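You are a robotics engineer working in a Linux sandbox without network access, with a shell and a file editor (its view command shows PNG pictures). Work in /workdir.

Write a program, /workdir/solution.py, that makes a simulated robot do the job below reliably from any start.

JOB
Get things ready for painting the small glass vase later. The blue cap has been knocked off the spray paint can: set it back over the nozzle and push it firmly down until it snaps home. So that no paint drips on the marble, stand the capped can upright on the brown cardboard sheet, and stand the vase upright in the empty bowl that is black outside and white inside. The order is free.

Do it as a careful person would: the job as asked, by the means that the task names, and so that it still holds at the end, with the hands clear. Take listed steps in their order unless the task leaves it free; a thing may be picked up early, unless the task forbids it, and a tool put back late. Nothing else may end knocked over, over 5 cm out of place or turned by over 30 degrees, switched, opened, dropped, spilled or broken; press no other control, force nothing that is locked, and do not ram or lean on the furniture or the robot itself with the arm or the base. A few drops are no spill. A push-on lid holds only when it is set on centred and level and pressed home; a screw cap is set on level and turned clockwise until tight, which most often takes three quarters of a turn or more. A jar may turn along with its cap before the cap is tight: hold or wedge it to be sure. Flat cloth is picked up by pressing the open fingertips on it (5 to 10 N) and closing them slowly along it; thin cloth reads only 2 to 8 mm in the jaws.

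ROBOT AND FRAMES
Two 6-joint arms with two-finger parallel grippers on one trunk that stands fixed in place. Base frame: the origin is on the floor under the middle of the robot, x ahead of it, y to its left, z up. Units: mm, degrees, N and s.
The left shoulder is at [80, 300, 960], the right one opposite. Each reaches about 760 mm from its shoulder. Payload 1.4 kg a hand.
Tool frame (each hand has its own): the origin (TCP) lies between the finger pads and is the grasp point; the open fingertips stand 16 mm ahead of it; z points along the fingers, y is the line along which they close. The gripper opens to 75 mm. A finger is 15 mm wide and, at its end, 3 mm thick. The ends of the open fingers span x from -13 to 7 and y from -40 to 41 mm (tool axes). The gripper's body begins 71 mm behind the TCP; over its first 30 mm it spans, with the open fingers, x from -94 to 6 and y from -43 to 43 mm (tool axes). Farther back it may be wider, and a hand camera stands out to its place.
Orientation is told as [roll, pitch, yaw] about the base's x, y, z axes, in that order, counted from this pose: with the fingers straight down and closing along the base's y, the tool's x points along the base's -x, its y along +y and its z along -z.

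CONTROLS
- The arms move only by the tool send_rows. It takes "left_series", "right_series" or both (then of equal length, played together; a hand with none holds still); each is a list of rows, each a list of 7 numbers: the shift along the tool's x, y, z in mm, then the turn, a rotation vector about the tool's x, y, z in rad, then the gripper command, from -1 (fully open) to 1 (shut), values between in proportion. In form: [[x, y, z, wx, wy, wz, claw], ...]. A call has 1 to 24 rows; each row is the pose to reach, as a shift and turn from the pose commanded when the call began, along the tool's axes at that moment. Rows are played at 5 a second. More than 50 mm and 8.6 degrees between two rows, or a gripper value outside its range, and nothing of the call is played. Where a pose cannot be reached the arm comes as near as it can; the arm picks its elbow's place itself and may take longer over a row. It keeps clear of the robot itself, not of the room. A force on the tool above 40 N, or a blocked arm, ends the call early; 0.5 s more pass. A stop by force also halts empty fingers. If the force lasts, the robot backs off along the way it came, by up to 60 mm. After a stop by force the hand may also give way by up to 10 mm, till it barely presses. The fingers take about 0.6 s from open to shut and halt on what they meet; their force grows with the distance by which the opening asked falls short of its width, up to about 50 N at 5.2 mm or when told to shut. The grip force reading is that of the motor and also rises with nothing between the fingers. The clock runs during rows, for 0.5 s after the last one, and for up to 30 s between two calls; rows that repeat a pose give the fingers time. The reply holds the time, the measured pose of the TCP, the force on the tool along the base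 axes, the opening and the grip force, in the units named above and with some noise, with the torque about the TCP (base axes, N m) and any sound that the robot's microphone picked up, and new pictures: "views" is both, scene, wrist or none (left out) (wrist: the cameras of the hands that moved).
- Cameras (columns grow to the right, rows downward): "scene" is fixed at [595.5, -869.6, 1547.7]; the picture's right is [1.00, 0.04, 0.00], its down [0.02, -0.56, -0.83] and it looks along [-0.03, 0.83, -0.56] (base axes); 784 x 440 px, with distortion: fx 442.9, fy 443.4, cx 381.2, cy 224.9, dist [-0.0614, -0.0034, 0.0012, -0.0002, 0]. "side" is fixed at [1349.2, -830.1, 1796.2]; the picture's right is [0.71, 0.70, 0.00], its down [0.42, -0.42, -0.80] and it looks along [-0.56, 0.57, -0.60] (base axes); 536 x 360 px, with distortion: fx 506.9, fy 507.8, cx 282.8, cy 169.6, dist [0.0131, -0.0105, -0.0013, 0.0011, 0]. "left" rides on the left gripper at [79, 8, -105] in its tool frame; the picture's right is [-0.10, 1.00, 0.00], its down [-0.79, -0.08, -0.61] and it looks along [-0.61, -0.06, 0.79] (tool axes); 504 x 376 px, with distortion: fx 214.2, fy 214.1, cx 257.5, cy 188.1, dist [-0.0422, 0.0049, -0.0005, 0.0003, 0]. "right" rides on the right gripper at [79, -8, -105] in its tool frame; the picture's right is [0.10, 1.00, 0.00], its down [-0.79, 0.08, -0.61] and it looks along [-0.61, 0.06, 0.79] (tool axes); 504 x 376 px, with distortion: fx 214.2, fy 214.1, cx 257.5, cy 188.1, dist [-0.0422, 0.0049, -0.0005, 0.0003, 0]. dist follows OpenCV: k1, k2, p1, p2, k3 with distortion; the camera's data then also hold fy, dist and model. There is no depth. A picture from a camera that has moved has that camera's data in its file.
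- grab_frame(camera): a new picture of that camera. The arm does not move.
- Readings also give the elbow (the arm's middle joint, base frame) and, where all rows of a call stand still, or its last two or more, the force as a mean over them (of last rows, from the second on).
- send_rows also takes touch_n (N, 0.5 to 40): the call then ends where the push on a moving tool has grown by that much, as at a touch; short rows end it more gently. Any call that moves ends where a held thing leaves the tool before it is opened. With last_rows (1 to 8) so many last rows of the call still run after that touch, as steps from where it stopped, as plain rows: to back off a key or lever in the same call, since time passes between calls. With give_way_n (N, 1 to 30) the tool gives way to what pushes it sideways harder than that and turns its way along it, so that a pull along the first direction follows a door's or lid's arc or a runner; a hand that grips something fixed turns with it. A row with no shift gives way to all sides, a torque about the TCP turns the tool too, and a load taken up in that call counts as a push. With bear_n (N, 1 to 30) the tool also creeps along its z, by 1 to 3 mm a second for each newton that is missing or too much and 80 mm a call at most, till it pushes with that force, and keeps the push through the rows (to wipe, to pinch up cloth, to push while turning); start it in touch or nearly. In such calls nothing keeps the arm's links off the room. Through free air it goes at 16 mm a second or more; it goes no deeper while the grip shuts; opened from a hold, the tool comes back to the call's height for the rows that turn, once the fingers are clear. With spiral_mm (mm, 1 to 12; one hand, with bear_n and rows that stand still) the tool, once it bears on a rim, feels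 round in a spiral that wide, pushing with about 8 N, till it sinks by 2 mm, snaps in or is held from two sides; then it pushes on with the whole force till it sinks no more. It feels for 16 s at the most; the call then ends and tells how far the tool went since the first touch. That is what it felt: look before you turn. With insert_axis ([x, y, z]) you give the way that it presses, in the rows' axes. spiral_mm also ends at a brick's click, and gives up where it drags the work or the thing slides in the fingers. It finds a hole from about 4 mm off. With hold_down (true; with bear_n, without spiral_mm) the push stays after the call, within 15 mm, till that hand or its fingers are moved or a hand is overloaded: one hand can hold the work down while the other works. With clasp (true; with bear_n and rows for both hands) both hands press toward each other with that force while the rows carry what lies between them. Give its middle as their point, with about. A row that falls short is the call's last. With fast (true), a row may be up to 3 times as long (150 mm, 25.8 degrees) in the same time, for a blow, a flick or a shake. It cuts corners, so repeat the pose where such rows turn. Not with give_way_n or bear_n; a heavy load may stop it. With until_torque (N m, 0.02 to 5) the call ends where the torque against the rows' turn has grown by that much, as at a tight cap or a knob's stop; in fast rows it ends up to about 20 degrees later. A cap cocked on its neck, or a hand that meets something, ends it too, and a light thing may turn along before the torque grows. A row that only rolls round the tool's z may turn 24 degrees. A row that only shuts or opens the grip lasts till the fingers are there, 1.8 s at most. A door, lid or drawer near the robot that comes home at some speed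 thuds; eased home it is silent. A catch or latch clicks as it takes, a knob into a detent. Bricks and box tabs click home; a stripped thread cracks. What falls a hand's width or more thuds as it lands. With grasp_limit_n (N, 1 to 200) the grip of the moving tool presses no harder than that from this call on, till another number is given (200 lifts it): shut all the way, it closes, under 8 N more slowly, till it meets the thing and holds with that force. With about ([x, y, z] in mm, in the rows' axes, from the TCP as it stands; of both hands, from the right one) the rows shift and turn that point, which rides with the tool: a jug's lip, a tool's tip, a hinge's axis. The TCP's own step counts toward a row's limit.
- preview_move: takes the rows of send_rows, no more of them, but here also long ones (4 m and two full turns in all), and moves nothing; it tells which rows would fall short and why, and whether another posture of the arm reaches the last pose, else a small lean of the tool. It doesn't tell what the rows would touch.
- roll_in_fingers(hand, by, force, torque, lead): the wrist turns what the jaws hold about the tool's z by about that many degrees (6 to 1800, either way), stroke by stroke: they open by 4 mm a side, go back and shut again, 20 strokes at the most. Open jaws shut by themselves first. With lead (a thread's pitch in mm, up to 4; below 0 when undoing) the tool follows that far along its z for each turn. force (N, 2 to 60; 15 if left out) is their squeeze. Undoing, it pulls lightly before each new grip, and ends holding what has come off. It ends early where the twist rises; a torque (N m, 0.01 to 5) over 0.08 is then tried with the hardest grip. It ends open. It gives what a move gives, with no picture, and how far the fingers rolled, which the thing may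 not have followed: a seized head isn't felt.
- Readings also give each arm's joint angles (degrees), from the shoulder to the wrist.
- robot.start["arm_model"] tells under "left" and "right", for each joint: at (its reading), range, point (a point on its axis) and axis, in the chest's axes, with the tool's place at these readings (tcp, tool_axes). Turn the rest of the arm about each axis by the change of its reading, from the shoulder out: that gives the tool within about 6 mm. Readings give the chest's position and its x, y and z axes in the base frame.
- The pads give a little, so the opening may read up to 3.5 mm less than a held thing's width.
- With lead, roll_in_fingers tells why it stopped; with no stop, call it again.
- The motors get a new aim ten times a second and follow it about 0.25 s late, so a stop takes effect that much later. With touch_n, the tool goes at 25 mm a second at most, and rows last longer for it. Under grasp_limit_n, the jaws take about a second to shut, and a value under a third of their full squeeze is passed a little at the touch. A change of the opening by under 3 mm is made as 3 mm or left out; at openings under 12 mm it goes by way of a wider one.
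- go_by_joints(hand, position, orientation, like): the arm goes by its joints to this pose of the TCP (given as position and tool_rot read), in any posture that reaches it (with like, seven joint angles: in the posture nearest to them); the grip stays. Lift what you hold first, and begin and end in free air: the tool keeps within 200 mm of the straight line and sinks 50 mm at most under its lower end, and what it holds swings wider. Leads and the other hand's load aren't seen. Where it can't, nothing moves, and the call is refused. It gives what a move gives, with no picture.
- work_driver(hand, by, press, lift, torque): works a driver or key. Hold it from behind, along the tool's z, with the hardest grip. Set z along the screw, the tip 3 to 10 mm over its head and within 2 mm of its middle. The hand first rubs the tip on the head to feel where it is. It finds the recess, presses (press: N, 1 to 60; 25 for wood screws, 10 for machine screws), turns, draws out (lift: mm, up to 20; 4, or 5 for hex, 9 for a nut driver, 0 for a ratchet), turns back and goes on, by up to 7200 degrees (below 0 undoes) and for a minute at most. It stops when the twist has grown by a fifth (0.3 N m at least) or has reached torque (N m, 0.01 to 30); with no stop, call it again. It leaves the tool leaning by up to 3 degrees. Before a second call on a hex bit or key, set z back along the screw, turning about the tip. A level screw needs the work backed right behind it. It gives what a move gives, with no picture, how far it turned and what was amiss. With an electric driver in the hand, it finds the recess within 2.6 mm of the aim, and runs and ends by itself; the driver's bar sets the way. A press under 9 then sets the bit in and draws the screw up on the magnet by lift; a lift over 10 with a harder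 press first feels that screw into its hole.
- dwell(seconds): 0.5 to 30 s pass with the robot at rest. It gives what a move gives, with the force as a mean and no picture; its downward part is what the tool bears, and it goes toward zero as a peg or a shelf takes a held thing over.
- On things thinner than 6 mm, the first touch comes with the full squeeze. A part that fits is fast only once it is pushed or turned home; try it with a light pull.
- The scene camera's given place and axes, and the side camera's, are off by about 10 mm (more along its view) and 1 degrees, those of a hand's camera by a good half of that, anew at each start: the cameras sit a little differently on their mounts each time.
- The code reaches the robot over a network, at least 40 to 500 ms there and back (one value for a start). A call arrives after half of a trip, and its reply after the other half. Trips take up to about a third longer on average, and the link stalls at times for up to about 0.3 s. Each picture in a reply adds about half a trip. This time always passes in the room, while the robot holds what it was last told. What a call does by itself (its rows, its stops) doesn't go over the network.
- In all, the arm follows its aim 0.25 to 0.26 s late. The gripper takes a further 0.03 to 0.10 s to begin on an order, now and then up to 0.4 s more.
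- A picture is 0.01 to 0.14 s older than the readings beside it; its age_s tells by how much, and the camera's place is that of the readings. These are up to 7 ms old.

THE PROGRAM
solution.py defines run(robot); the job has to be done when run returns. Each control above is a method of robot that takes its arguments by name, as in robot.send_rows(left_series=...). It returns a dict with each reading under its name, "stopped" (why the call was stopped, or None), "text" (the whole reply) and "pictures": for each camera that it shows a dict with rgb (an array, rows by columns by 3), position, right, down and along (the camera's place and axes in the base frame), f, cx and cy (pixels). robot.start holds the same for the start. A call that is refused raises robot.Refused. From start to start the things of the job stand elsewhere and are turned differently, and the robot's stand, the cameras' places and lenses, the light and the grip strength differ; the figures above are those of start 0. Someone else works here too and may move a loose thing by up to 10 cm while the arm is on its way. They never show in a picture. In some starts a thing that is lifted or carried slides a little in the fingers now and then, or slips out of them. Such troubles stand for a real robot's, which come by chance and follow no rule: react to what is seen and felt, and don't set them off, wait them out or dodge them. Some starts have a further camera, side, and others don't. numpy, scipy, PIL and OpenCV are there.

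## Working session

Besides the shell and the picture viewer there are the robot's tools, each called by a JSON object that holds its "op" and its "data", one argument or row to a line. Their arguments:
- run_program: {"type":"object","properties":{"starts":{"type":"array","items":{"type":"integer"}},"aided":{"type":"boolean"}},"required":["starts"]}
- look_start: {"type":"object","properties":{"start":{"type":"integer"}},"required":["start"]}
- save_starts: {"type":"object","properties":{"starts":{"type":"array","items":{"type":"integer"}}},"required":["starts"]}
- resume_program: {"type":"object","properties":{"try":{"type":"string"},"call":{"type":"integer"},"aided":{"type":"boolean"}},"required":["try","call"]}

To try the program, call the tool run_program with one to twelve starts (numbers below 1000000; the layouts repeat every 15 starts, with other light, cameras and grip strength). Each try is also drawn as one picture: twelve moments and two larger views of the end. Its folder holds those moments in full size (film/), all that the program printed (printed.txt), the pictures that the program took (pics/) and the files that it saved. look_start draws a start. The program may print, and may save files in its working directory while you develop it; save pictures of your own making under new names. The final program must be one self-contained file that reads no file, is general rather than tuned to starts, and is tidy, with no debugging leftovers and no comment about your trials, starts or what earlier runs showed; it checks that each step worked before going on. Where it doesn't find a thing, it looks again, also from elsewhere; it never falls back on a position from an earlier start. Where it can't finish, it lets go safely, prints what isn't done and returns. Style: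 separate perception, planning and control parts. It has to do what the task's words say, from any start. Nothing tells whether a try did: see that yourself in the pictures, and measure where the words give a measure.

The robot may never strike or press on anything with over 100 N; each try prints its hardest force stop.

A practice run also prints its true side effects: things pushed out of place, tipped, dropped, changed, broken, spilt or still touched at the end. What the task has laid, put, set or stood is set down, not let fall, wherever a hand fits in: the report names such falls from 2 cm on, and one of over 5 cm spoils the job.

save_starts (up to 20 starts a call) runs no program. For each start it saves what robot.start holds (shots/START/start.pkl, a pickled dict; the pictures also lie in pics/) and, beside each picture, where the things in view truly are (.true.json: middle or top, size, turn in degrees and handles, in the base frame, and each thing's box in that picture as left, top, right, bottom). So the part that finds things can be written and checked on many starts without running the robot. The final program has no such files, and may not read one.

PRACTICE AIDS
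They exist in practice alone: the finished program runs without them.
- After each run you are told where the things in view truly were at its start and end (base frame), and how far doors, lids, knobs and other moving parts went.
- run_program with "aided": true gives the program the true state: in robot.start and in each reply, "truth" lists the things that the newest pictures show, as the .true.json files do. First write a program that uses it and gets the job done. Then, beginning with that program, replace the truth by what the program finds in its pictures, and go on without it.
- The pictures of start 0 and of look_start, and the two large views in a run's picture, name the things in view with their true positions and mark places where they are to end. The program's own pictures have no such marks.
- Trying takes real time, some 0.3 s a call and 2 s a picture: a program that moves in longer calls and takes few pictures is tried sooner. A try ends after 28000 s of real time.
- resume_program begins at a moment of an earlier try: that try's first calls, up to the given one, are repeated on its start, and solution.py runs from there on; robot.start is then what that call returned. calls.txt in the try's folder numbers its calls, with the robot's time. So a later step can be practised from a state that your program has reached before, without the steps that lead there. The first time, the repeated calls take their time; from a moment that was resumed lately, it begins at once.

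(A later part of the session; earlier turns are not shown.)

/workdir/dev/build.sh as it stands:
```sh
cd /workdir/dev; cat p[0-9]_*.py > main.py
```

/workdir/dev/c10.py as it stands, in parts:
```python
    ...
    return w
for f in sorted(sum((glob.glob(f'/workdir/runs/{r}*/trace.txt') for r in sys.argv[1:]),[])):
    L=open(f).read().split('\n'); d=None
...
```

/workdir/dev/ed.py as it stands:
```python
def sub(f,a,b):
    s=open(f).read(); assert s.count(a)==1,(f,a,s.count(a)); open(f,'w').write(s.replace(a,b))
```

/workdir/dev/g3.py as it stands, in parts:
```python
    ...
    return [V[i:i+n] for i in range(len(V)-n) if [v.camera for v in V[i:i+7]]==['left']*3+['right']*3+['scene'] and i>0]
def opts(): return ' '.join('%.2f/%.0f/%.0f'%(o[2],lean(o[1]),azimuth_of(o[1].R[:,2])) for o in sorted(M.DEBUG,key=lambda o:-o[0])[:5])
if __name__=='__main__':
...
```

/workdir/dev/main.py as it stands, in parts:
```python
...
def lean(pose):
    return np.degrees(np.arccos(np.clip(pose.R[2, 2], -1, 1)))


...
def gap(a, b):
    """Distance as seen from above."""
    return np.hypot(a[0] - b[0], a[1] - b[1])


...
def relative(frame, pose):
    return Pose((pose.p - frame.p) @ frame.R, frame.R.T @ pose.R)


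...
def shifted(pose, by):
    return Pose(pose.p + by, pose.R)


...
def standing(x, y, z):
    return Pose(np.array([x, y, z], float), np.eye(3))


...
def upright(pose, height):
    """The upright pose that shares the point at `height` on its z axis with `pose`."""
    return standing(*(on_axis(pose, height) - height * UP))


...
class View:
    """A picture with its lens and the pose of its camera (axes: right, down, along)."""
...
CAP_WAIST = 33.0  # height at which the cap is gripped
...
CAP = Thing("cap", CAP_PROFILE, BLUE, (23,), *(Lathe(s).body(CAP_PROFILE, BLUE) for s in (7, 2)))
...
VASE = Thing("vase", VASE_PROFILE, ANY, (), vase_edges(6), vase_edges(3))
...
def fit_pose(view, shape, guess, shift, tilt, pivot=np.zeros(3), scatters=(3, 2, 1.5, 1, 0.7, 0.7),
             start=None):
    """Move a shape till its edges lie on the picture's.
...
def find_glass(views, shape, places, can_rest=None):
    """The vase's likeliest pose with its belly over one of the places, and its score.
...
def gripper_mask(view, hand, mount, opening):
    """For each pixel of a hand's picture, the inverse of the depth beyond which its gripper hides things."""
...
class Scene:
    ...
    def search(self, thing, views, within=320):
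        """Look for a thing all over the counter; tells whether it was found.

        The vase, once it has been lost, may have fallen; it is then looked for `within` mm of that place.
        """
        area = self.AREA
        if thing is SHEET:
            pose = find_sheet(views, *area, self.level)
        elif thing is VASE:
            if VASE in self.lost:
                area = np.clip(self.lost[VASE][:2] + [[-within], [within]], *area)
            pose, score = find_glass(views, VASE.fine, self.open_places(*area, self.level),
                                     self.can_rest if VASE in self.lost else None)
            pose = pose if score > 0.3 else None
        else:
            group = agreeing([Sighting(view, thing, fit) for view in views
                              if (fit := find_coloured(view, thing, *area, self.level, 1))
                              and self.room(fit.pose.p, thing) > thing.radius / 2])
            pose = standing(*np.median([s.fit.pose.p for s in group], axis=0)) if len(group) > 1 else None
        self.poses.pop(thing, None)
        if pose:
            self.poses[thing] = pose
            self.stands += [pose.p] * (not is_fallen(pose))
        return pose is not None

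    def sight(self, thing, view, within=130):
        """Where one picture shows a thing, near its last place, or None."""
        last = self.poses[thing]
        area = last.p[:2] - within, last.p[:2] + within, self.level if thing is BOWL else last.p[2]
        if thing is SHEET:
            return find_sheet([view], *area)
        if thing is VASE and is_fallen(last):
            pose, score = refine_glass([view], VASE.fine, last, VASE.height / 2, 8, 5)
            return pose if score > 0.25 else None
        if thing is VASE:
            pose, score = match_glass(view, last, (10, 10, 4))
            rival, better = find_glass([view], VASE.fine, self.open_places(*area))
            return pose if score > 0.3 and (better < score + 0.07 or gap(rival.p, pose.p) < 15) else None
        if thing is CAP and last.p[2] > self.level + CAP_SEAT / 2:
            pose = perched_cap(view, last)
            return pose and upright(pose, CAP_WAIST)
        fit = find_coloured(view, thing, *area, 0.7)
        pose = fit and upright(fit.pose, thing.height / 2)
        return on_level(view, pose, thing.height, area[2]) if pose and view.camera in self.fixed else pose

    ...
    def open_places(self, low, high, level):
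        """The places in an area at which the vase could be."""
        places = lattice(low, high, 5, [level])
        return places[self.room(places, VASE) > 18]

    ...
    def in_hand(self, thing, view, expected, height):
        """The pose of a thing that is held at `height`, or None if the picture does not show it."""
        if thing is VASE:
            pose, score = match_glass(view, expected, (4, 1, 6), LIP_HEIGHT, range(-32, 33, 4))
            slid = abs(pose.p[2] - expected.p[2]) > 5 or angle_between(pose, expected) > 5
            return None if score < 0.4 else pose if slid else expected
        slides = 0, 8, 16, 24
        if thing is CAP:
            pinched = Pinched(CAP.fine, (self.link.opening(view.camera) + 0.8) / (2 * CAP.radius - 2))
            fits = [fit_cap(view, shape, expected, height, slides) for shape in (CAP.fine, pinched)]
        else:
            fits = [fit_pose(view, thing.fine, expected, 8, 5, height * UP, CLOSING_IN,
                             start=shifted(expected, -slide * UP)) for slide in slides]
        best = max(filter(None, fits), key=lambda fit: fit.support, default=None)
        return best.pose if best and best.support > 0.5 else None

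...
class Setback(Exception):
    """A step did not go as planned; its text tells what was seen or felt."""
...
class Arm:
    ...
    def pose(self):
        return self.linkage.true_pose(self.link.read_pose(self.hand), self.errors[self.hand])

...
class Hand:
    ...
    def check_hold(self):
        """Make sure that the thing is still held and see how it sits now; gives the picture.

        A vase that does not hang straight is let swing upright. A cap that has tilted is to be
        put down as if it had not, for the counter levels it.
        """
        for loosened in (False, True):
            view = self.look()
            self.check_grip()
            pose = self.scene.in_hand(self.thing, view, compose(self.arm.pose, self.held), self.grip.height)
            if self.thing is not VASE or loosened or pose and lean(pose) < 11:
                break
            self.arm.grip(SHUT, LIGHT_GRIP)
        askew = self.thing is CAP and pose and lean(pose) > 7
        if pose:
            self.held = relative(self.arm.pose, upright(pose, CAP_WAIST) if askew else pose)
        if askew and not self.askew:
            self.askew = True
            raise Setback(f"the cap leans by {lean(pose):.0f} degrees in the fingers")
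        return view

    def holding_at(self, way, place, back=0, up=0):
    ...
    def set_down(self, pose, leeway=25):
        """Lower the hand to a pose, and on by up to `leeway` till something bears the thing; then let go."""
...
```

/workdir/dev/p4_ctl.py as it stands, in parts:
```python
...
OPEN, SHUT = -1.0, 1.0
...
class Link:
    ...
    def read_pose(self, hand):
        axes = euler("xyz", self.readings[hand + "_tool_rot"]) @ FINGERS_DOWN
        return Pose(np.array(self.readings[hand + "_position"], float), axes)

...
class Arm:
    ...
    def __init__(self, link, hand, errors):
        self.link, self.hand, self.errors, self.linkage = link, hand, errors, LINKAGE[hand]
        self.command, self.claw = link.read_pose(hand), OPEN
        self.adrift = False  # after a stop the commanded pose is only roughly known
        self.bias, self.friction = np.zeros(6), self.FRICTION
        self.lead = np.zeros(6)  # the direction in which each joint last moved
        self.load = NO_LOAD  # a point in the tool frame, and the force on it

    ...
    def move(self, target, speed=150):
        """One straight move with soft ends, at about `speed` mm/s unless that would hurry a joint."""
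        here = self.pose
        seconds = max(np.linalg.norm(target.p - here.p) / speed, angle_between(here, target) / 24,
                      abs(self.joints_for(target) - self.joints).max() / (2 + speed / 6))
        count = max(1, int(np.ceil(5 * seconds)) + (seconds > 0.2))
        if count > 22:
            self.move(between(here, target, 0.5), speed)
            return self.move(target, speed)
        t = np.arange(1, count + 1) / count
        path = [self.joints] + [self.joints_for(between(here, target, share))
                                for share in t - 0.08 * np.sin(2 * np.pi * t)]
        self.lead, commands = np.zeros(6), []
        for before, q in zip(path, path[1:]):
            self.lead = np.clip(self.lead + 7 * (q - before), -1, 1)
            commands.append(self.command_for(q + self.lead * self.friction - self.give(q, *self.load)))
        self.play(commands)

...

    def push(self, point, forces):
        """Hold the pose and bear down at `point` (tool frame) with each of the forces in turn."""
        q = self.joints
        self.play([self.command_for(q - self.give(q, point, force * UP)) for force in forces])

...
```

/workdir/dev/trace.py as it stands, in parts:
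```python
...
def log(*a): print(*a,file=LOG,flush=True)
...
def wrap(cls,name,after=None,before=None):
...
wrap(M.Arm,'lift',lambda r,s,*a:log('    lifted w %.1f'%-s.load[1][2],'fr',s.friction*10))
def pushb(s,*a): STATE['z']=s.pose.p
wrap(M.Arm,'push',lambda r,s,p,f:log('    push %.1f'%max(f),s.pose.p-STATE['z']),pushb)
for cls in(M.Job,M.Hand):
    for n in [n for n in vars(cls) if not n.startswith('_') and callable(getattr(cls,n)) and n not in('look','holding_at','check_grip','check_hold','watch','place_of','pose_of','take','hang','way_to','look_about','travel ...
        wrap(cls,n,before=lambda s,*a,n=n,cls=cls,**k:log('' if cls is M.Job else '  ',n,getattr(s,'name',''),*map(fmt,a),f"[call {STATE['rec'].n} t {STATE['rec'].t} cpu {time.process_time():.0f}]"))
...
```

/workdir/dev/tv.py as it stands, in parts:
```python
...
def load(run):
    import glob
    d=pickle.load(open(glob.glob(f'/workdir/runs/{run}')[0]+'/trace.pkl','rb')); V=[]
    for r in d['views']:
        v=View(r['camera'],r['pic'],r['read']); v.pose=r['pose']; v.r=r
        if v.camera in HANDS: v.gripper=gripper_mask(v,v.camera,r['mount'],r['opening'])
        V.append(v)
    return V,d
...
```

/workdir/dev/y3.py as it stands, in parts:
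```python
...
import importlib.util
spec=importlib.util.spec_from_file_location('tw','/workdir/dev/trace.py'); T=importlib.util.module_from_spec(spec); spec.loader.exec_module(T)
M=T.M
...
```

View /workdir/dev/o.png

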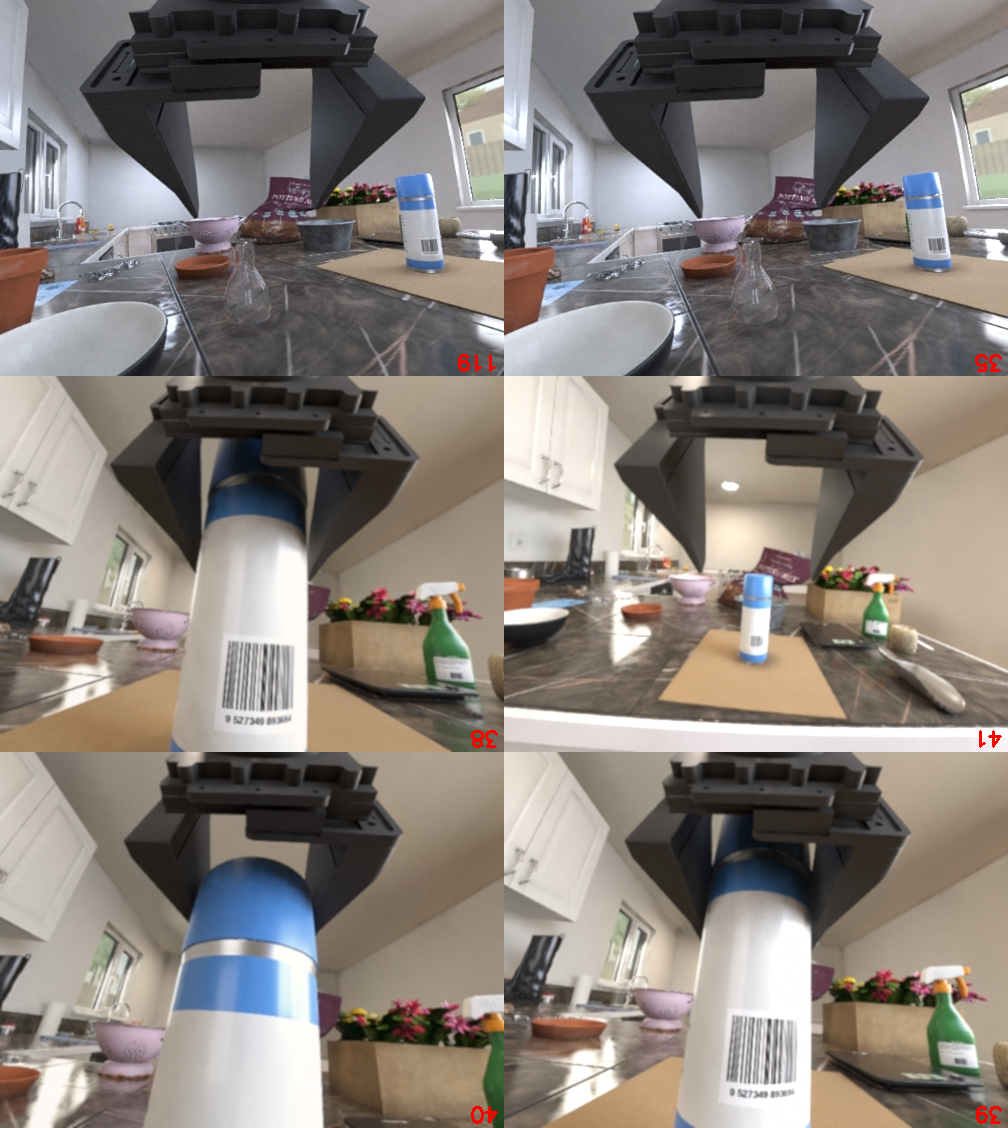

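```bash
cd /workdir/dev; grep -h "sight vase .* None" ../runs/0[34]*/trace.txt | cut -c1-120 | sort -k5,5 | awk '{$1="";print}' | uniq | head -60; echo; grep -h "sight vase" ../runs/03[78]*/trace.txt ../runs/048*/trace.txt | grep -v "None\|mid" | awk '{print $5}' | sort | uniq -c | tr '\n' ';'
```

```text
 le sight vase -0.01 None T 452,77,883 /110 rival 0.26 [412.8 205.3 911.8]
 le sight vase -0.01 None T 568,244,910 /0 rival 0.59 [578.1 245.3 911.7]
 le sight vase -0.03 None T 548,18,910 /0 rival 0.61 [548.5 18.3 911.4]
 le sight vase -0.05 None T 440,154,910 /0 rival 0.53 [457.2 134.5 909.7]
 le sight vase 0.02 None T 556,51,910 /0 rival 0.55 [562.3 48.4 908.1]
 le sight vase 0.08 None T 567,143,910 /0 rival 0.54 [593.6 129.5 909.4]
 le sight vase 0.08 None T 500,300,895 /100
 le sight vase 0.10 None T 570,298,910 /0 rival 0.61 [577.2 301.4 913.4]
 le sight vase 0.12 None T 546,-22,910 /0 rival 0.50 [549.1 -18.3 910.8]
 le sight vase 0.14 None T 570,181,910 /0 rival 0.48 [587.1 174. 907.1]
 le sight vase 0.15 None T 597,93,910 /0 rival 0.61 [600.7 95.2 910.5]
 le sight vase 0.16 None T 582,343,888 /100
 le sight vase 0.17 None T 535,417,895 /100
 le sight vase 0.20 None T 598,-20,910 /0 rival 0.52 [605.6 -17. 907.9]
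 le sight vase 0.23 None T 484,155,910 /0 rival 0.48 [554.7 96.1 910.6]
 le sight vase 0.25 None T 761,221,918 /0 rival 0.14 [817.2 361.6 921.4]
 le sight vase 0.27 None T 717,51,918 /0 rival 0.34 [814.7 19.9 916.3]
 le sight vase 0.44 None T 633,61,910 /0 rival 0.55 [506. 157. 906.8]
 le sight vase 0.44 None T 633,61,910 /0 rival 0.61 [504. 156. 906.8]
 le sight vase 0.45 None T 633,61,910 /0 rival 0.58 [507. 157. 906.8]
 le sight vase 0.46 None T 633,61,910 /0 rival 0.57 [502. 158. 906.8]
 le sight vase 0.46 None T 633,61,910 /0 rival 0.55 [505. 156. 906.8]
 le sight vase 0.47 None T 633,61,910 /0 rival 0.60 [504. 158. 906.8]
 le sight vase 0.48 None T 633,61,910 /0 rival 0.58 [504. 157. 906.8]

      1 0.43;      1 0.44;      1 0.45;      5 0.46;      6 0.47;      5 0.48;      3 0.49;      9 0.50;      7 0.51;      4 0.52;      9 0.53;     12 0.54;      9 0.55;     18 0.56;     11 0.57;     12 0.58;      9 0.59;      5 0.60;     12 0.61;     13 0.62;     12 0.63;     11 0.64;      3 0.65;      1 0.66;      3 0.67;      1 0.69;      1 0.70;      1 0.71;
```

```bash
cd /workdir/dev; cat > e1.py <<'EOF'
from ed import sub
sub('p2_scene.py','''            rival, better = find_glass([view], VASE.fine, self.open_places(*area))
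            return pose if score > 0.3 and (better < score + 0.07 or gap(rival.p, pose.p) < 15) else None
''','''            if 0.3 < score < 0.38:
                rival, better = find_glass([view], VASE.fine, self.open_places(*area))
                return pose if better < score + 0.07 or gap(rival.p, pose.p) < 15 else None
            return pose if score > 0.3 else None
''')
sub('p2_scene.py','''        slides = 0, 8, 16, 24
''','''        slides = 0, 8, 16, 24, expected.p[2] - self.level
''')
sub('p5_job.py','''        askew = self.thing is CAP and pose and lean(pose) > 7
        if pose:
            self.held = relative(self.arm.pose, upright(pose, CAP_WAIST) if askew else pose)
        if askew and not self.askew:
            self.askew = True
            raise Setback(f"the cap leans by {lean(pose):.0f} degrees in the fingers")
        return view
''','''        if pose:
            self.note_hold(pose)
        return view

    def note_hold(self, pose):
        """Take the held thing to be at a pose. A tilted cap is put down as if level, for the counter levels it."""
        thing, askew = self.thing, self.thing is CAP and lean(pose) > 7
        self.held = relative(self.arm.pose, upright(pose, CAP_WAIST) if askew else pose)
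        if pose.p[2] < self.scene.level + 9:
            self.set_down(self.arm.pose)
            raise Setback(f"the {thing.name} has slid down in the fingers to the counter")
        if askew and not self.askew:
            self.askew = True
            raise Setback(f"the cap leans by {lean(pose):.0f} degrees in the fingers")
''')
sub('p5_job.py','''        A vase that does not hang straight is let swing upright. A cap that has tilted is to be
        put down as if it had not, for the counter levels it.
''','''        A vase that does not hang straight is let swing upright.
''')
sub('trace.py',"'check_hold','watch'","'check_hold','note_hold','watch'")
EOF
python3 e1.py; sh build.sh; cat > c11.py <<'EOF'
import glob,re,pickle,sys,numpy as np,types
import main as M
np.set_printoptions(precision=1,suppress=True,linewidth=200)
def mk(v):
    w=M.View(v['camera'],v['pic'],v['read']); w.pose=v['pose']
    if v['camera'] in M.HANDS: w.gripper=M.gripper_mask(w,v['camera'],v['mount'],v['opening'])
    return w
for f in sorted(sum((glob.glob(f'/workdir/runs/{r}*/trace.txt') for r in sys.argv[1:]),[])):
    d=pickle.load(open(f.replace('.txt','.pkl'),'rb')); out=[]
    for m in re.finditer(r'v(\d+) in_hand (can|capped can) sup (\S+) (\[.*?\]|None)',open(f).read()):
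        v=d['views'][int(m[1])]; w=mk(v); thing=M.CAN if m[2]=='can' else M.CAPPED
        if m[4]=='None': e=M.standing(v['truth']['can']['centre'][0]+12,v['truth']['can']['centre'][1],980)
        else: e=M.standing(*np.array(m[4][1:-1].split(),float))
        fits=[M.fit_pose(w,thing.fine,e,8,5,120*M.UP,M.CLOSING_IN,start=M.shifted(e,-s*M.UP)) for s in (0,8,16,24,e.p[2]-v['level'])]
        out.append(' '.join('%.2f/%.0f'%(x.support,x.pose.p[2]-v['level']) if x else '-' for x in fits))
    print(f.split('/')[3],' | '.join(out))
EOF
python3 c11.py 048_start5
```

```text
048_start51 0.83/23 0.83/23 0.51/6 0.51/6 0.51/6 | 0.85/29 0.85/29 0.44/15 0.44/15 0.46/15
048_start52 0.78/21 0.78/21 0.44/5 0.44/5 0.44/5 | 0.79/26 0.79/26 0.43/13 0.45/13 0.44/13 | 0.59/24 0.59/24 0.33/11 0.38/-3 0.38/-3 | 0.62/29 0.62/29 0.35/15 0.40/2 0.40/2
048_start53 0.81/24 0.81/24 0.45/8 0.45/8 0.45/8 | 0.81/27 0.81/27 0.48/14 0.48/10 0.48/10 | 0.85/27 0.85/27 0.46/14 0.44/14 0.43/12
048_start54 0.77/23 0.77/23 0.44/7 0.44/7 0.44/7 | 0.86/25 0.86/25 0.45/12 0.40/10 0.40/10
048_start55 0.84/32 0.84/32 0.48/16 0.43/15 0.46/3 | 0.88/24 0.88/24 0.50/8 0.50/8 0.50/8
048_start56 0.74/22 0.39/13 0.48/7 0.48/7 0.48/7 | 0.76/31 0.75/31 0.43/13 0.43/13 0.41/11
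048_start57 0.85/25 0.85/25 0.55/9 0.55/9 0.55/9 | 0.84/26 0.84/26 0.45/13 0.45/11 0.42/6
048_start58 0.77/26 0.77/26 0.46/10 0.46/10 0.48/10 | 0.84/21 0.84/21 0.46/6 0.47/6 0.47/6 | 0.69/31 0.69/31 0.40/18 0.46/3 0.46/3 | 0.47/54 0.47/54 0.46/54 0.28/51 0.52/6
048_start59 0.82/25 0.82/25 0.49/9 0.41/7 0.35/-0 | 0.85/30 0.85/30 0.52/15 0.40/6 0.47/2
```

```bash
cd /workdir/dev; cat > e1.py <<'EOF'
from ed import sub
sub('p2_scene.py','''        slides = 0, 8, 16, 24, expected.p[2] - self.level
''','''        slides = 0, 8, 16, 24
''')
sub('p5_job.py','''        if pose:
            self.note_hold(pose)
''','''        if self.arm.is_relieved():
            pose = standing(*self.arm.pose.p[:2], self.scene.level)
        if pose:
            self.note_hold(pose)
''')
sub('p5_job.py','''            self.set_down(self.arm.pose)
            raise Setback(f"the {thing.name} has slid''','''            self.set_down(self.arm.pose, leeway=120)
            raise Setback(f"the {thing.name} has slid''')
sub('p4_ctl.py','''        self.command, self.claw = link.read_pose(hand), OPEN
''','''        self.command, self.target, self.claw = link.read_pose(hand), self.pose, OPEN
''')
sub('p4_ctl.py','''        self.lead, commands = np.zeros(6), []
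''','''        self.target, self.lead, commands = target, np.zeros(6), []
''')
sub('p4_ctl.py','''    def push(self, point, forces):''','''    def is_relieved(self):
        """Whether the hand has sprung up from its target, as it does when something else bears its load."""
        return self.pose.p[2] - self.target.p[2] > 22

    def push(self, point, forces):''')
sub('trace.py',"def pushb(s,*a)","wrap(M.Arm,'is_relieved',lambda r,s:abs(s.pose.p[2]-s.target.p[2])>8 and log('    off target z %.0f'%(s.pose.p[2]-s.target.p[2])))\ndef pushb(s,*a)")
EOF
python3 e1.py; sh build.sh; cp trace.py ../solution.py; python3 -c "import main"
```

```text
(no output)
```

{"op": "run_program", "data": {
  "starts": [62,63,64,65,66,67,68,69,70,71,72,73],
  "aided": true
}}

```text
start 62: the program ran to its end; ended at 324 s after 207 calls; force stops 0; side effects: none; picture: runs/049_start62/film.png
truly, at the start (base frame, mm): spray paint can middle [604.0, -118.0, 998.0], turned 162.0 degrees; spray card top [602.0, -376.0, 913.0], turned -179.0 degrees; bud vase middle [523.0, 183.0, 968.0], turned -102.0 degrees; cereal bowl middle [685.0, 194.0, 944.0], turned 51.0 degrees; scrap cardboard sheet middle [602.0, -376.0, 912.0], turned -179.0 degrees; lid middle [570.0, -20.0, 933.0], turned -90.0 degrees; spray button middle [604.0, -118.0, 1096.0], slid to -0.0 (shut 0.0, open 3.0); left pot cupboard door middle [502.0, 381.0, 484.0], turned to 0.0 degrees (shut 0.0, open 108.0)
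truly, at the end (base frame, mm): spray paint can middle [598.0, -368.0, 1002.0], turned 136.0 degrees; spray card top [602.0, -376.0, 913.0], turned -179.0 degrees; bud vase middle [686.0, 188.0, 976.0], turned -98.0 degrees; cereal bowl middle [685.0, 194.0, 944.0], turned 51.0 degrees; lid middle [599.0, -368.0, 1092.0], turned -123.0 degrees; scrap cardboard sheet middle [602.0, -376.0, 912.0], turned -179.0 degrees
truly, parts that move: spray button slides from 0 (shut) to 3 (open) mm: -0 at the start, -0 to -0 on the way, -0 at the end; left pot cupboard door turns from 0 (shut) to 108 (open) degrees: 0 at the start, 0 to 0 on the way, 0 at the end; top tool unit drawer slides from 0 (shut) to 475 (open) mm: 0 at the start, 0 to 0 on the way, 0 at the end; kitchen scale tare button slides from 0 (shut) to 2 (open) mm: -0 at the start, -0 to -0 on the way, -0 at the end
>> 132 ['heard: snap']
Done.

start 63: the program ran to its end; ended at 359 s after 234 calls; force stops 0; side effects: none; picture: runs/049_start63/film.png
truly, at the start (base frame, mm): spray paint can middle [624.0, -171.0, 998.0], turned -75.0 degrees; spray card top [702.0, -400.0, 913.0], turned -3.0 degrees; bud vase middle [564.0, 101.0, 968.0], turned -87.0 degrees; cereal bowl middle [723.0, 60.0, 944.0], turned -90.0 degrees; scrap cardboard sheet middle [702.0, -400.0, 912.0], turned -3.0 degrees; lid middle [620.0, -70.0, 933.0], turned -90.0 degrees; spray button middle [624.0, -171.0, 1096.0], slid to -0.0 (shut 0.0, open 3.0); left pot cupboard door middle [552.0, 331.0, 484.0], turned to 0.0 degrees (shut 0.0, open 108.0)
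truly, at the end (base frame, mm): spray paint can middle [704.0, -396.0, 1002.0], turned -96.0 degrees; spray card top [702.0, -400.0, 913.0], turned -3.0 degrees; bud vase middle [719.0, 56.0, 976.0], turned -85.0 degrees; cereal bowl middle [723.0, 60.0, 944.0], turned -90.0 degrees; lid middle [704.0, -396.0, 1091.0], turned -121.0 degrees; scrap cardboard sheet middle [702.0, -400.0, 912.0], turned -3.0 degrees
truly, parts that move: spray button slides from 0 (shut) to 3 (open) mm: -0 at the start, -0 to -0 on the way, -0 at the end; left pot cupboard door turns from 0 (shut) to 108 (open) degrees: 0 at the start, 0 to 0 on the way, 0 at the end; top tool unit drawer slides from 0 (shut) to 475 (open) mm: 0 at the start, 0 to 0 on the way, 0 at the end; kitchen scale tare button slides from 0 (shut) to 2 (open) mm: -0 at the start, -0 to -0 on the way, -0 at the end
>> 125 ['heard: snap']
Done.

start 64: the program ran to its end; ended at 421 s after 254 calls; force stops 0; side effects: none; picture: runs/049_start64/film.png
truly, at the start (base frame, mm): spray paint can middle [531.0, -155.0, 998.0], turned -101.0 degrees; spray card top [545.0, -345.0, 913.0], turned 0.0 degrees; bud vase middle [561.0, 76.0, 968.0], turned 90.0 degrees; cereal bowl middle [548.0, 254.0, 944.0], turned 147.0 degrees; scrap cardboard sheet middle [545.0, -345.0, 912.0], turned 0.0 degrees; lid middle [470.0, -20.0, 933.0], turned -90.0 degrees; spray button middle [531.0, -155.0, 1096.0], slid to -0.0 (shut 0.0, open 3.0); left pot cupboard door middle [402.0, 381.0, 484.0], turned to 0.0 degrees (shut 0.0, open 108.0)
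truly, at the end (base frame, mm): spray paint can middle [545.0, -344.0, 1002.0], turned -123.0 degrees; spray card top [545.0, -345.0, 913.0], turned 0.0 degrees; bud vase middle [550.0, 251.0, 976.0], turned 119.0 degrees; cereal bowl middle [548.0, 254.0, 944.0], turned 147.0 degrees; lid middle [545.0, -344.0, 1091.0], turned -130.0 degrees; scrap cardboard sheet middle [545.0, -345.0, 912.0], turned 0.0 degrees; clay plant pot middle [730.0, 400.0, 969.0], turned -90.0 degrees
truly, parts that move: spray button slides from 0 (shut) to 3 (open) mm: -0 at the start, -0 to -0 on the way, -0 at the end; left pot cupboard door turns from 0 (shut) to 108 (open) degrees: 0 at the start, 0 to 0 on the way, 0 at the end; top tool unit drawer slides from 0 (shut) to 475 (open) mm: 0 at the start, 0 to 0 on the way, 0 at the end; kitchen scale tare button slides from 0 (shut) to 2 (open) mm: -0 at the start, -0 to -0 on the way, -0 at the end
>> 126 ['heard: snap']
>> 161 ['stopped in row 10 (left hand): the held thing left the tool; the commanded pose is now the measured one']
Setback: stopped in row 10 (left hand): the held thing left the tool; the commanded pose is now the measured one
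Done.

start 65: the program ran to its end; ended at 298 s after 197 calls; force stops 0; side effects: none; picture: runs/049_start65/film.png
truly, at the start (base frame, mm): spray paint can middle [505.0, -114.0, 998.0], turned -135.0 degrees; spray card top [645.0, -345.0, 913.0], turned 0.0 degrees; bud vase middle [520.0, 191.0, 968.0], turned -61.0 degrees; cereal bowl middle [671.0, 164.0, 944.0], turned -83.0 degrees; scrap cardboard sheet middle [645.0, -345.0, 912.0], turned 0.0 degrees; spray button middle [505.0, -114.0, 1096.0], slid to -0.0 (shut 0.0, open 3.0); lid middle [570.0, -20.0, 933.0], turned -90.0 degrees; top tool unit drawer middle [699.0, -567.0, 771.0], slid to 0.0 (shut 0.0, open 475.0); left pot cupboard door middle [502.0, 381.0, 484.0], turned to 0.0 degrees (shut 0.0, open 108.0); potting scoop middle [600.0, -700.0, 931.0], turned 0.0 degrees
truly, at the end (base frame, mm): spray paint can middle [604.0, -310.0, 1002.0], turned -158.0 degrees; spray card top [645.0, -345.0, 913.0], turned 0.0 degrees; bud vase middle [665.0, 159.0, 976.0], turned -60.0 degrees; cereal bowl middle [671.0, 164.0, 944.0], turned -83.0 degrees; lid middle [604.0, -310.0, 1091.0], turned -120.0 degrees; scrap cardboard sheet middle [645.0, -345.0, 912.0], turned 0.0 degrees
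truly, parts that move: spray button slides from 0 (shut) to 3 (open) mm: -0 at the start, -0 to -0 on the way, -0 at the end; top tool unit drawer slides from 0 (shut) to 475 (open) mm: 0 at the start, 0 to 0 on the way, 0 at the end; left pot cupboard door turns from 0 (shut) to 108 (open) degrees: 0 at the start, 0 to 0 on the way, 0 at the end; kitchen scale tare button slides from 0 (shut) to 2 (open) mm: -0 at the start, -0 to -0 on the way, -0 at the end
>> 123 ['heard: snap']
Done.

start 66: the program ran to its end; ended at 332 s after 200 calls; force stops 0; side effects: none; picture: runs/049_start66/film.png
truly, at the start (base frame, mm): spray paint can middle [549.0, -117.0, 998.0], turned 16.0 degrees; spray card top [595.0, -345.0, 913.0], turned 0.0 degrees; bud vase middle [633.0, 61.0, 968.0], turned 123.0 degrees; cereal bowl middle [561.0, 250.0, 944.0], turned 158.0 degrees; scrap cardboard sheet middle [595.0, -345.0, 912.0], turned 0.0 degrees; lid middle [520.0, -20.0, 933.0], turned -90.0 degrees; spray button middle [549.0, -117.0, 1096.0], slid to -0.0 (shut 0.0, open 3.0); left pot cupboard door middle [452.0, 381.0, 484.0], turned to 0.0 degrees (shut 0.0, open 108.0); top tool unit drawer middle [649.0, -567.0, 771.0], slid to 0.0 (shut 0.0, open 475.0)
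truly, at the end (base frame, mm): spray paint can middle [597.0, -343.0, 1002.0], turned -9.0 degrees; spray card top [595.0, -345.0, 913.0], turned 0.0 degrees; bud vase middle [563.0, 244.0, 976.0], turned 139.0 degrees; cereal bowl middle [561.0, 250.0, 944.0], turned 158.0 degrees; lid middle [597.0, -343.0, 1091.0], turned -127.0 degrees; scrap cardboard sheet middle [595.0, -345.0, 912.0], turned 0.0 degrees
truly, parts that move: spray button slides from 0 (shut) to 3 (open) mm: -0 at the start, -0 to -0 on the way, -0 at the end; left pot cupboard door turns from 0 (shut) to 108 (open) degrees: 0 at the start, 0 to 0 on the way, 0 at the end; top tool unit drawer slides from 0 (shut) to 475 (open) mm: 0 at the start, 0 to 0 on the way, 0 at the end; kitchen scale tare button slides from 0 (shut) to 2 (open) mm: -0 at the start, -0 to -0 on the way, -0 at the end
>> 128 ['heard: snap']
Done.

start 67: the program ran to its end; ended at 564 s after 403 calls; force stops 0; side effects: none; picture: runs/049_start67/film.png
truly, at the start (base frame, mm): spray paint can middle [558.0, -64.0, 998.0], turned 59.0 degrees; spray card top [713.0, -317.0, 913.0], turned -178.0 degrees; bud vase middle [534.0, 220.0, 968.0], turned -135.0 degrees; cereal bowl middle [711.0, 260.0, 944.0], turned 36.0 degrees; scrap cardboard sheet middle [713.0, -317.0, 912.0], turned -178.0 degrees; spray button middle [558.0, -64.0, 1096.0], slid to -0.0 (shut 0.0, open 3.0); lid middle [620.0, 30.0, 933.0], turned -90.0 degrees; potting scoop middle [650.0, -650.0, 931.0], turned 0.0 degrees; top tool unit drawer middle [749.0, -517.0, 771.0], slid to 0.0 (shut 0.0, open 475.0)
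truly, at the end (base frame, mm): spray paint can middle [712.0, -310.0, 1002.0], turned 28.0 degrees; spray card top [713.0, -317.0, 913.0], turned -178.0 degrees; bud vase middle [706.0, 256.0, 976.0], turned -129.0 degrees; cereal bowl middle [711.0, 260.0, 944.0], turned 36.0 degrees; lid middle [712.0, -310.0, 1091.0], turned -124.0 degrees
truly, parts that move: spray button slides from 0 (shut) to 3 (open) mm: -0 at the start, -0 to -0 on the way, -0 at the end; top tool unit drawer slides from 0 (shut) to 475 (open) mm: 0 at the start, 0 to 0 on the way, 0 at the end; kitchen scale tare button slides from 0 (shut) to 2 (open) mm: -0 at the start, -0 to -0 on the way, -0 at the end
>> 55 ['stopped in row 11 (right hand): the held thing left the tool; the commanded pose is now the measured one']
Setback: stopped in row 11 (right hand): the held thing left the tool; the commanded pose is now the measured one
>> 151 ['heard: snap']
Setback: the capped can is not where it was
Setback: the capped can is not where it was
Setback: the capped can is not where it was
Done.

start 68: the program ran to its end; ended at 368 s after 202 calls; force stops 0; side effects: none; picture: runs/049_start68/film.png
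truly, at the start (base frame, mm): spray paint can middle [550.0, -112.0, 998.0], turned 153.0 degrees; spray card top [648.0, -348.0, 913.0], turned 178.0 degrees; bud vase middle [596.0, 207.0, 968.0], turned 88.0 degrees; cereal bowl middle [751.0, 143.0, 944.0], turned 123.0 degrees; scrap cardboard sheet middle [648.0, -348.0, 912.0], turned 178.0 degrees; spray button middle [550.0, -112.0, 1096.0], slid to -0.0 (shut 0.0, open 3.0); lid middle [620.0, -20.0, 933.0], turned -90.0 degrees; left pot cupboard door middle [552.0, 381.0, 484.0], turned to 0.0 degrees (shut 0.0, open 108.0)
truly, at the end (base frame, mm): spray paint can middle [630.0, -340.0, 1002.0], turned 129.0 degrees; spray card top [648.0, -348.0, 913.0], turned 178.0 degrees; bud vase middle [747.0, 134.0, 976.0], turned 87.0 degrees; cereal bowl middle [751.0, 143.0, 944.0], turned 123.0 degrees; lid middle [630.0, -340.0, 1091.0], turned -121.0 degrees; scrap cardboard sheet middle [648.0, -348.0, 912.0], turned 178.0 degrees
truly, parts that move: spray button slides from 0 (shut) to 3 (open) mm: -0 at the start, -0 to -0 on the way, -0 at the end; left pot cupboard door turns from 0 (shut) to 108 (open) degrees: 0 at the start, 0 to 0 on the way, 0 at the end; top tool unit drawer slides from 0 (shut) to 475 (open) mm: 0 at the start, 0 to 0 on the way, 0 at the end; kitchen scale tare button slides from 0 (shut) to 2 (open) mm: -0 at the start, -0 to -0 on the way, -0 at the end
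>> 128 ['heard: snap']
Done.

start 69: the program ran to its end; ended at 444 s after 293 calls; force stops 0; side effects: none; picture: runs/049_start69/film.png
truly, at the start (base frame, mm): spray paint can middle [617.0, -141.0, 998.0], turned 25.0 degrees; spray card top [575.0, -385.0, 913.0], turned 87.0 degrees; bud vase middle [496.0, 183.0, 968.0], turned 9.0 degrees; cereal bowl middle [710.0, 104.0, 944.0], turned 164.0 degrees; scrap cardboard sheet middle [575.0, -385.0, 912.0], turned 87.0 degrees; lid middle [570.0, -20.0, 933.0], turned -90.0 degrees; spray button middle [617.0, -141.0, 1096.0], slid to -0.0 (shut 0.0, open 3.0); left pot cupboard door middle [502.0, 381.0, 484.0], turned to 0.0 degrees (shut 0.0, open 108.0)
truly, at the end (base frame, mm): spray paint can middle [581.0, -385.0, 1002.0], turned -1.0 degrees; spray card top [575.0, -385.0, 913.0], turned 87.0 degrees; bud vase middle [709.0, 98.0, 976.0], turned 19.0 degrees; cereal bowl middle [710.0, 104.0, 944.0], turned 164.0 degrees; lid middle [581.0, -385.0, 1092.0], turned -133.0 degrees; scrap cardboard sheet middle [575.0, -385.0, 912.0], turned 87.0 degrees
truly, parts that move: spray button slides from 0 (shut) to 3 (open) mm: -0 at the start, -0 to -0 on the way, -0 at the end; left pot cupboard door turns from 0 (shut) to 108 (open) degrees: 0 at the start, 0 to 0 on the way, 0 at the end; top tool unit drawer slides from 0 (shut) to 475 (open) mm: 0 at the start, 0 to 0 on the way, 0 at the end; kitchen scale tare button slides from 0 (shut) to 2 (open) mm: -0 at the start, -0 to -0 on the way, -0 at the end
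>> 51 ['stopped in row 6 (right hand): the held thing left the tool; the commanded pose is now the measured one']
Setback: stopped in row 6 (right hand): the held thing left the tool; the commanded pose is now the measured one
Setback: the cap has slid down in the fingers to the counter
>> 211 ['heard: snap']
Done.

start 70: the program ran to its end; ended at 343 s after 214 calls; force stops 0; side effects: none; picture: runs/049_start70/film.png
truly, at the start (base frame, mm): spray paint can middle [669.0, -108.0, 998.0], turned -70.0 degrees; spray card top [645.0, -345.0, 913.0], turned 0.0 degrees; bud vase middle [558.0, 185.0, 968.0], turned 149.0 degrees; cereal bowl middle [709.0, 83.0, 944.0], turned -84.0 degrees; scrap cardboard sheet middle [645.0, -345.0, 912.0], turned 0.0 degrees; lid middle [570.0, -20.0, 933.0], turned -90.0 degrees; spray button middle [669.0, -108.0, 1096.0], slid to -0.0 (shut 0.0, open 3.0); top tool unit drawer middle [699.0, -567.0, 771.0], slid to 0.0 (shut 0.0, open 475.0); left pot cupboard door middle [502.0, 381.0, 484.0], turned to 0.0 degrees (shut 0.0, open 108.0); potting scoop middle [600.0, -700.0, 931.0], turned 0.0 degrees
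truly, at the end (base frame, mm): spray paint can middle [614.0, -339.0, 1002.0], turned -92.0 degrees; spray card top [645.0, -345.0, 913.0], turned 0.0 degrees; bud vase middle [705.0, 75.0, 976.0], turned 143.0 degrees; cereal bowl middle [709.0, 83.0, 944.0], turned -84.0 degrees; lid middle [614.0, -339.0, 1092.0], turned -123.0 degrees; scrap cardboard sheet middle [645.0, -345.0, 912.0], turned 0.0 degrees
truly, parts that move: spray button slides from 0 (shut) to 3 (open) mm: -0 at the start, -0 to -0 on the way, -0 at the end; top tool unit drawer slides from 0 (shut) to 475 (open) mm: 0 at the start, 0 to 0 on the way, 0 at the end; left pot cupboard door turns from 0 (shut) to 108 (open) degrees: 0 at the start, 0 to 0 on the way, 0 at the end; kitchen scale tare button slides from 0 (shut) to 2 (open) mm: -0 at the start, -0 to -0 on the way, -0 at the end
>> 137 ['heard: snap']
Done.

start 71: the program ran to its end; ended at 317 s after 202 calls; force stops 0; side effects: none; picture: runs/049_start71/film.png
truly, at the start (base frame, mm): spray paint can middle [563.0, 25.0, 998.0], turned 22.0 degrees; spray card top [483.0, -223.0, 913.0], turned -3.0 degrees; bud vase middle [389.0, 234.0, 968.0], turned 123.0 degrees; cereal bowl middle [546.0, 240.0, 944.0], turned -4.0 degrees; lid middle [420.0, 130.0, 933.0], turned -90.0 degrees; potting scoop middle [450.0, -550.0, 931.0], turned 0.0 degrees; scrap cardboard sheet middle [483.0, -223.0, 912.0], turned -3.0 degrees; spray button middle [563.0, 25.0, 1096.0], slid to -0.0 (shut 0.0, open 3.0); kitchen scale tare button middle [624.0, -535.0, 929.0], slid to -0.0 (shut 0.0, open 2.0); top tool unit drawer middle [549.0, -417.0, 771.0], slid to 0.0 (shut 0.0, open 475.0); ball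 of twine middle [620.0, -660.0, 945.0], turned -90.0 degrees
truly, at the end (base frame, mm): spray paint can middle [478.0, -224.0, 1002.0], turned 1.0 degrees; spray card top [483.0, -223.0, 913.0], turned -3.0 degrees; bud vase middle [537.0, 237.0, 976.0], turned 120.0 degrees; cereal bowl middle [546.0, 240.0, 944.0], turned -4.0 degrees; lid middle [478.0, -224.0, 1091.0], turned -126.0 degrees; scrap cardboard sheet middle [483.0, -223.0, 912.0], turned -3.0 degrees; potting scoop middle [450.0, -550.0, 931.0], turned 0.0 degrees; kitchen scale tare button middle [624.0, -535.0, 929.0], slid to -0.0 (shut 0.0, open 2.0)
truly, parts that move: spray button slides from 0 (shut) to 3 (open) mm: -0 at the start, -0 to -0 on the way, -0 at the end; kitchen scale tare button slides from 0 (shut) to 2 (open) mm: -0 at the start, -0 to -0 on the way, -0 at the end; top tool unit drawer slides from 0 (shut) to 475 (open) mm: 0 at the start, 0 to 0 on the way, 0 at the end
>> 128 ['heard: snap']
Done.

start 72: the program ran to its end; ended at 306 s after 203 calls; force stops 0; side effects: none; picture: runs/049_start72/film.png
truly, at the start (base frame, mm): spray paint can middle [596.0, -76.0, 998.0], turned -160.0 degrees; spray card top [545.0, -345.0, 913.0], turned 0.0 degrees; bud vase middle [437.0, 223.0, 968.0], turned -169.0 degrees; cereal bowl middle [617.0, 157.0, 944.0], turned 51.0 degrees; scrap cardboard sheet middle [545.0, -345.0, 912.0], turned 0.0 degrees; lid middle [470.0, -20.0, 933.0], turned -90.0 degrees; spray button middle [596.0, -76.0, 1096.0], slid to -0.0 (shut 0.0, open 3.0); left pot cupboard door middle [402.0, 381.0, 484.0], turned to 0.0 degrees (shut 0.0, open 108.0); clay plant pot middle [730.0, 400.0, 969.0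], turned -90.0 degrees
truly, at the end (base frame, mm): spray paint can middle [545.0, -341.0, 1002.0], turned 172.0 degrees; spray card top [545.0, -345.0, 913.0], turned 0.0 degrees; bud vase middle [614.0, 153.0, 976.0], turned -160.0 degrees; cereal bowl middle [617.0, 157.0, 944.0], turned 51.0 degrees; lid middle [545.0, -341.0, 1091.0], turned -131.0 degrees; scrap cardboard sheet middle [545.0, -345.0, 912.0], turned 0.0 degrees; clay plant pot middle [730.0, 400.0, 969.0], turned -90.0 degrees
truly, parts that move: spray button slides from 0 (shut) to 3 (open) mm: -0 at the start, -0 to -0 on the way, -0 at the end; left pot cupboard door turns from 0 (shut) to 108 (open) degrees: 0 at the start, 0 to 0 on the way, 0 at the end; top tool unit drawer slides from 0 (shut) to 475 (open) mm: 0 at the start, 0 to 0 on the way, 0 at the end; kitchen scale tare button slides from 0 (shut) to 2 (open) mm: -0 at the start, -0 to -0 on the way, -0 at the end
>> 127 ['heard: snap']
Done.

start 73: the program ran to its end; ended at 404 s after 238 calls; force stops 0; side effects: none; picture: runs/049_start73/film.png
truly, at the start (base frame, mm): spray paint can middle [706.0, -121.0, 998.0], turned 64.0 degrees; spray card top [720.0, -361.0, 913.0], turned -5.0 degrees; bud vase middle [545.0, 136.0, 968.0], turned -165.0 degrees; cereal bowl middle [722.0, 181.0, 944.0], turned 95.0 degrees; scrap cardboard sheet middle [720.0, -361.0, 912.0], turned -5.0 degrees; lid middle [620.0, -20.0, 933.0], turned -90.0 degrees; spray button middle [706.0, -121.0, 1096.0], slid to -0.0 (shut 0.0, open 3.0); left pot cupboard door middle [552.0, 381.0, 484.0], turned to 0.0 degrees (shut 0.0, open 108.0)
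truly, at the end (base frame, mm): spray paint can middle [722.0, -356.0, 1002.0], turned 40.0 degrees; spray card top [720.0, -361.0, 913.0], turned -5.0 degrees; bud vase middle [716.0, 173.0, 976.0], turned -159.0 degrees; cereal bowl middle [722.0, 181.0, 944.0], turned 95.0 degrees; lid middle [722.0, -356.0, 1091.0], turned -114.0 degrees; scrap cardboard sheet middle [720.0, -361.0, 912.0], turned -5.0 degrees
truly, parts that move: spray button slides from 0 (shut) to 3 (open) mm: -0 at the start, -0 to -0 on the way, -0 at the end; left pot cupboard door turns from 0 (shut) to 108 (open) degrees: 0 at the start, 0 to 0 on the way, 0 at the end; top tool unit drawer slides from 0 (shut) to 475 (open) mm: 0 at the start, 0 to 0 on the way, 0 at the end; kitchen scale tare button slides from 0 (shut) to 2 (open) mm: -0 at the start, -0 to -0 on the way, -0 at the end
>> 124 ['heard: snap']
Done.
```

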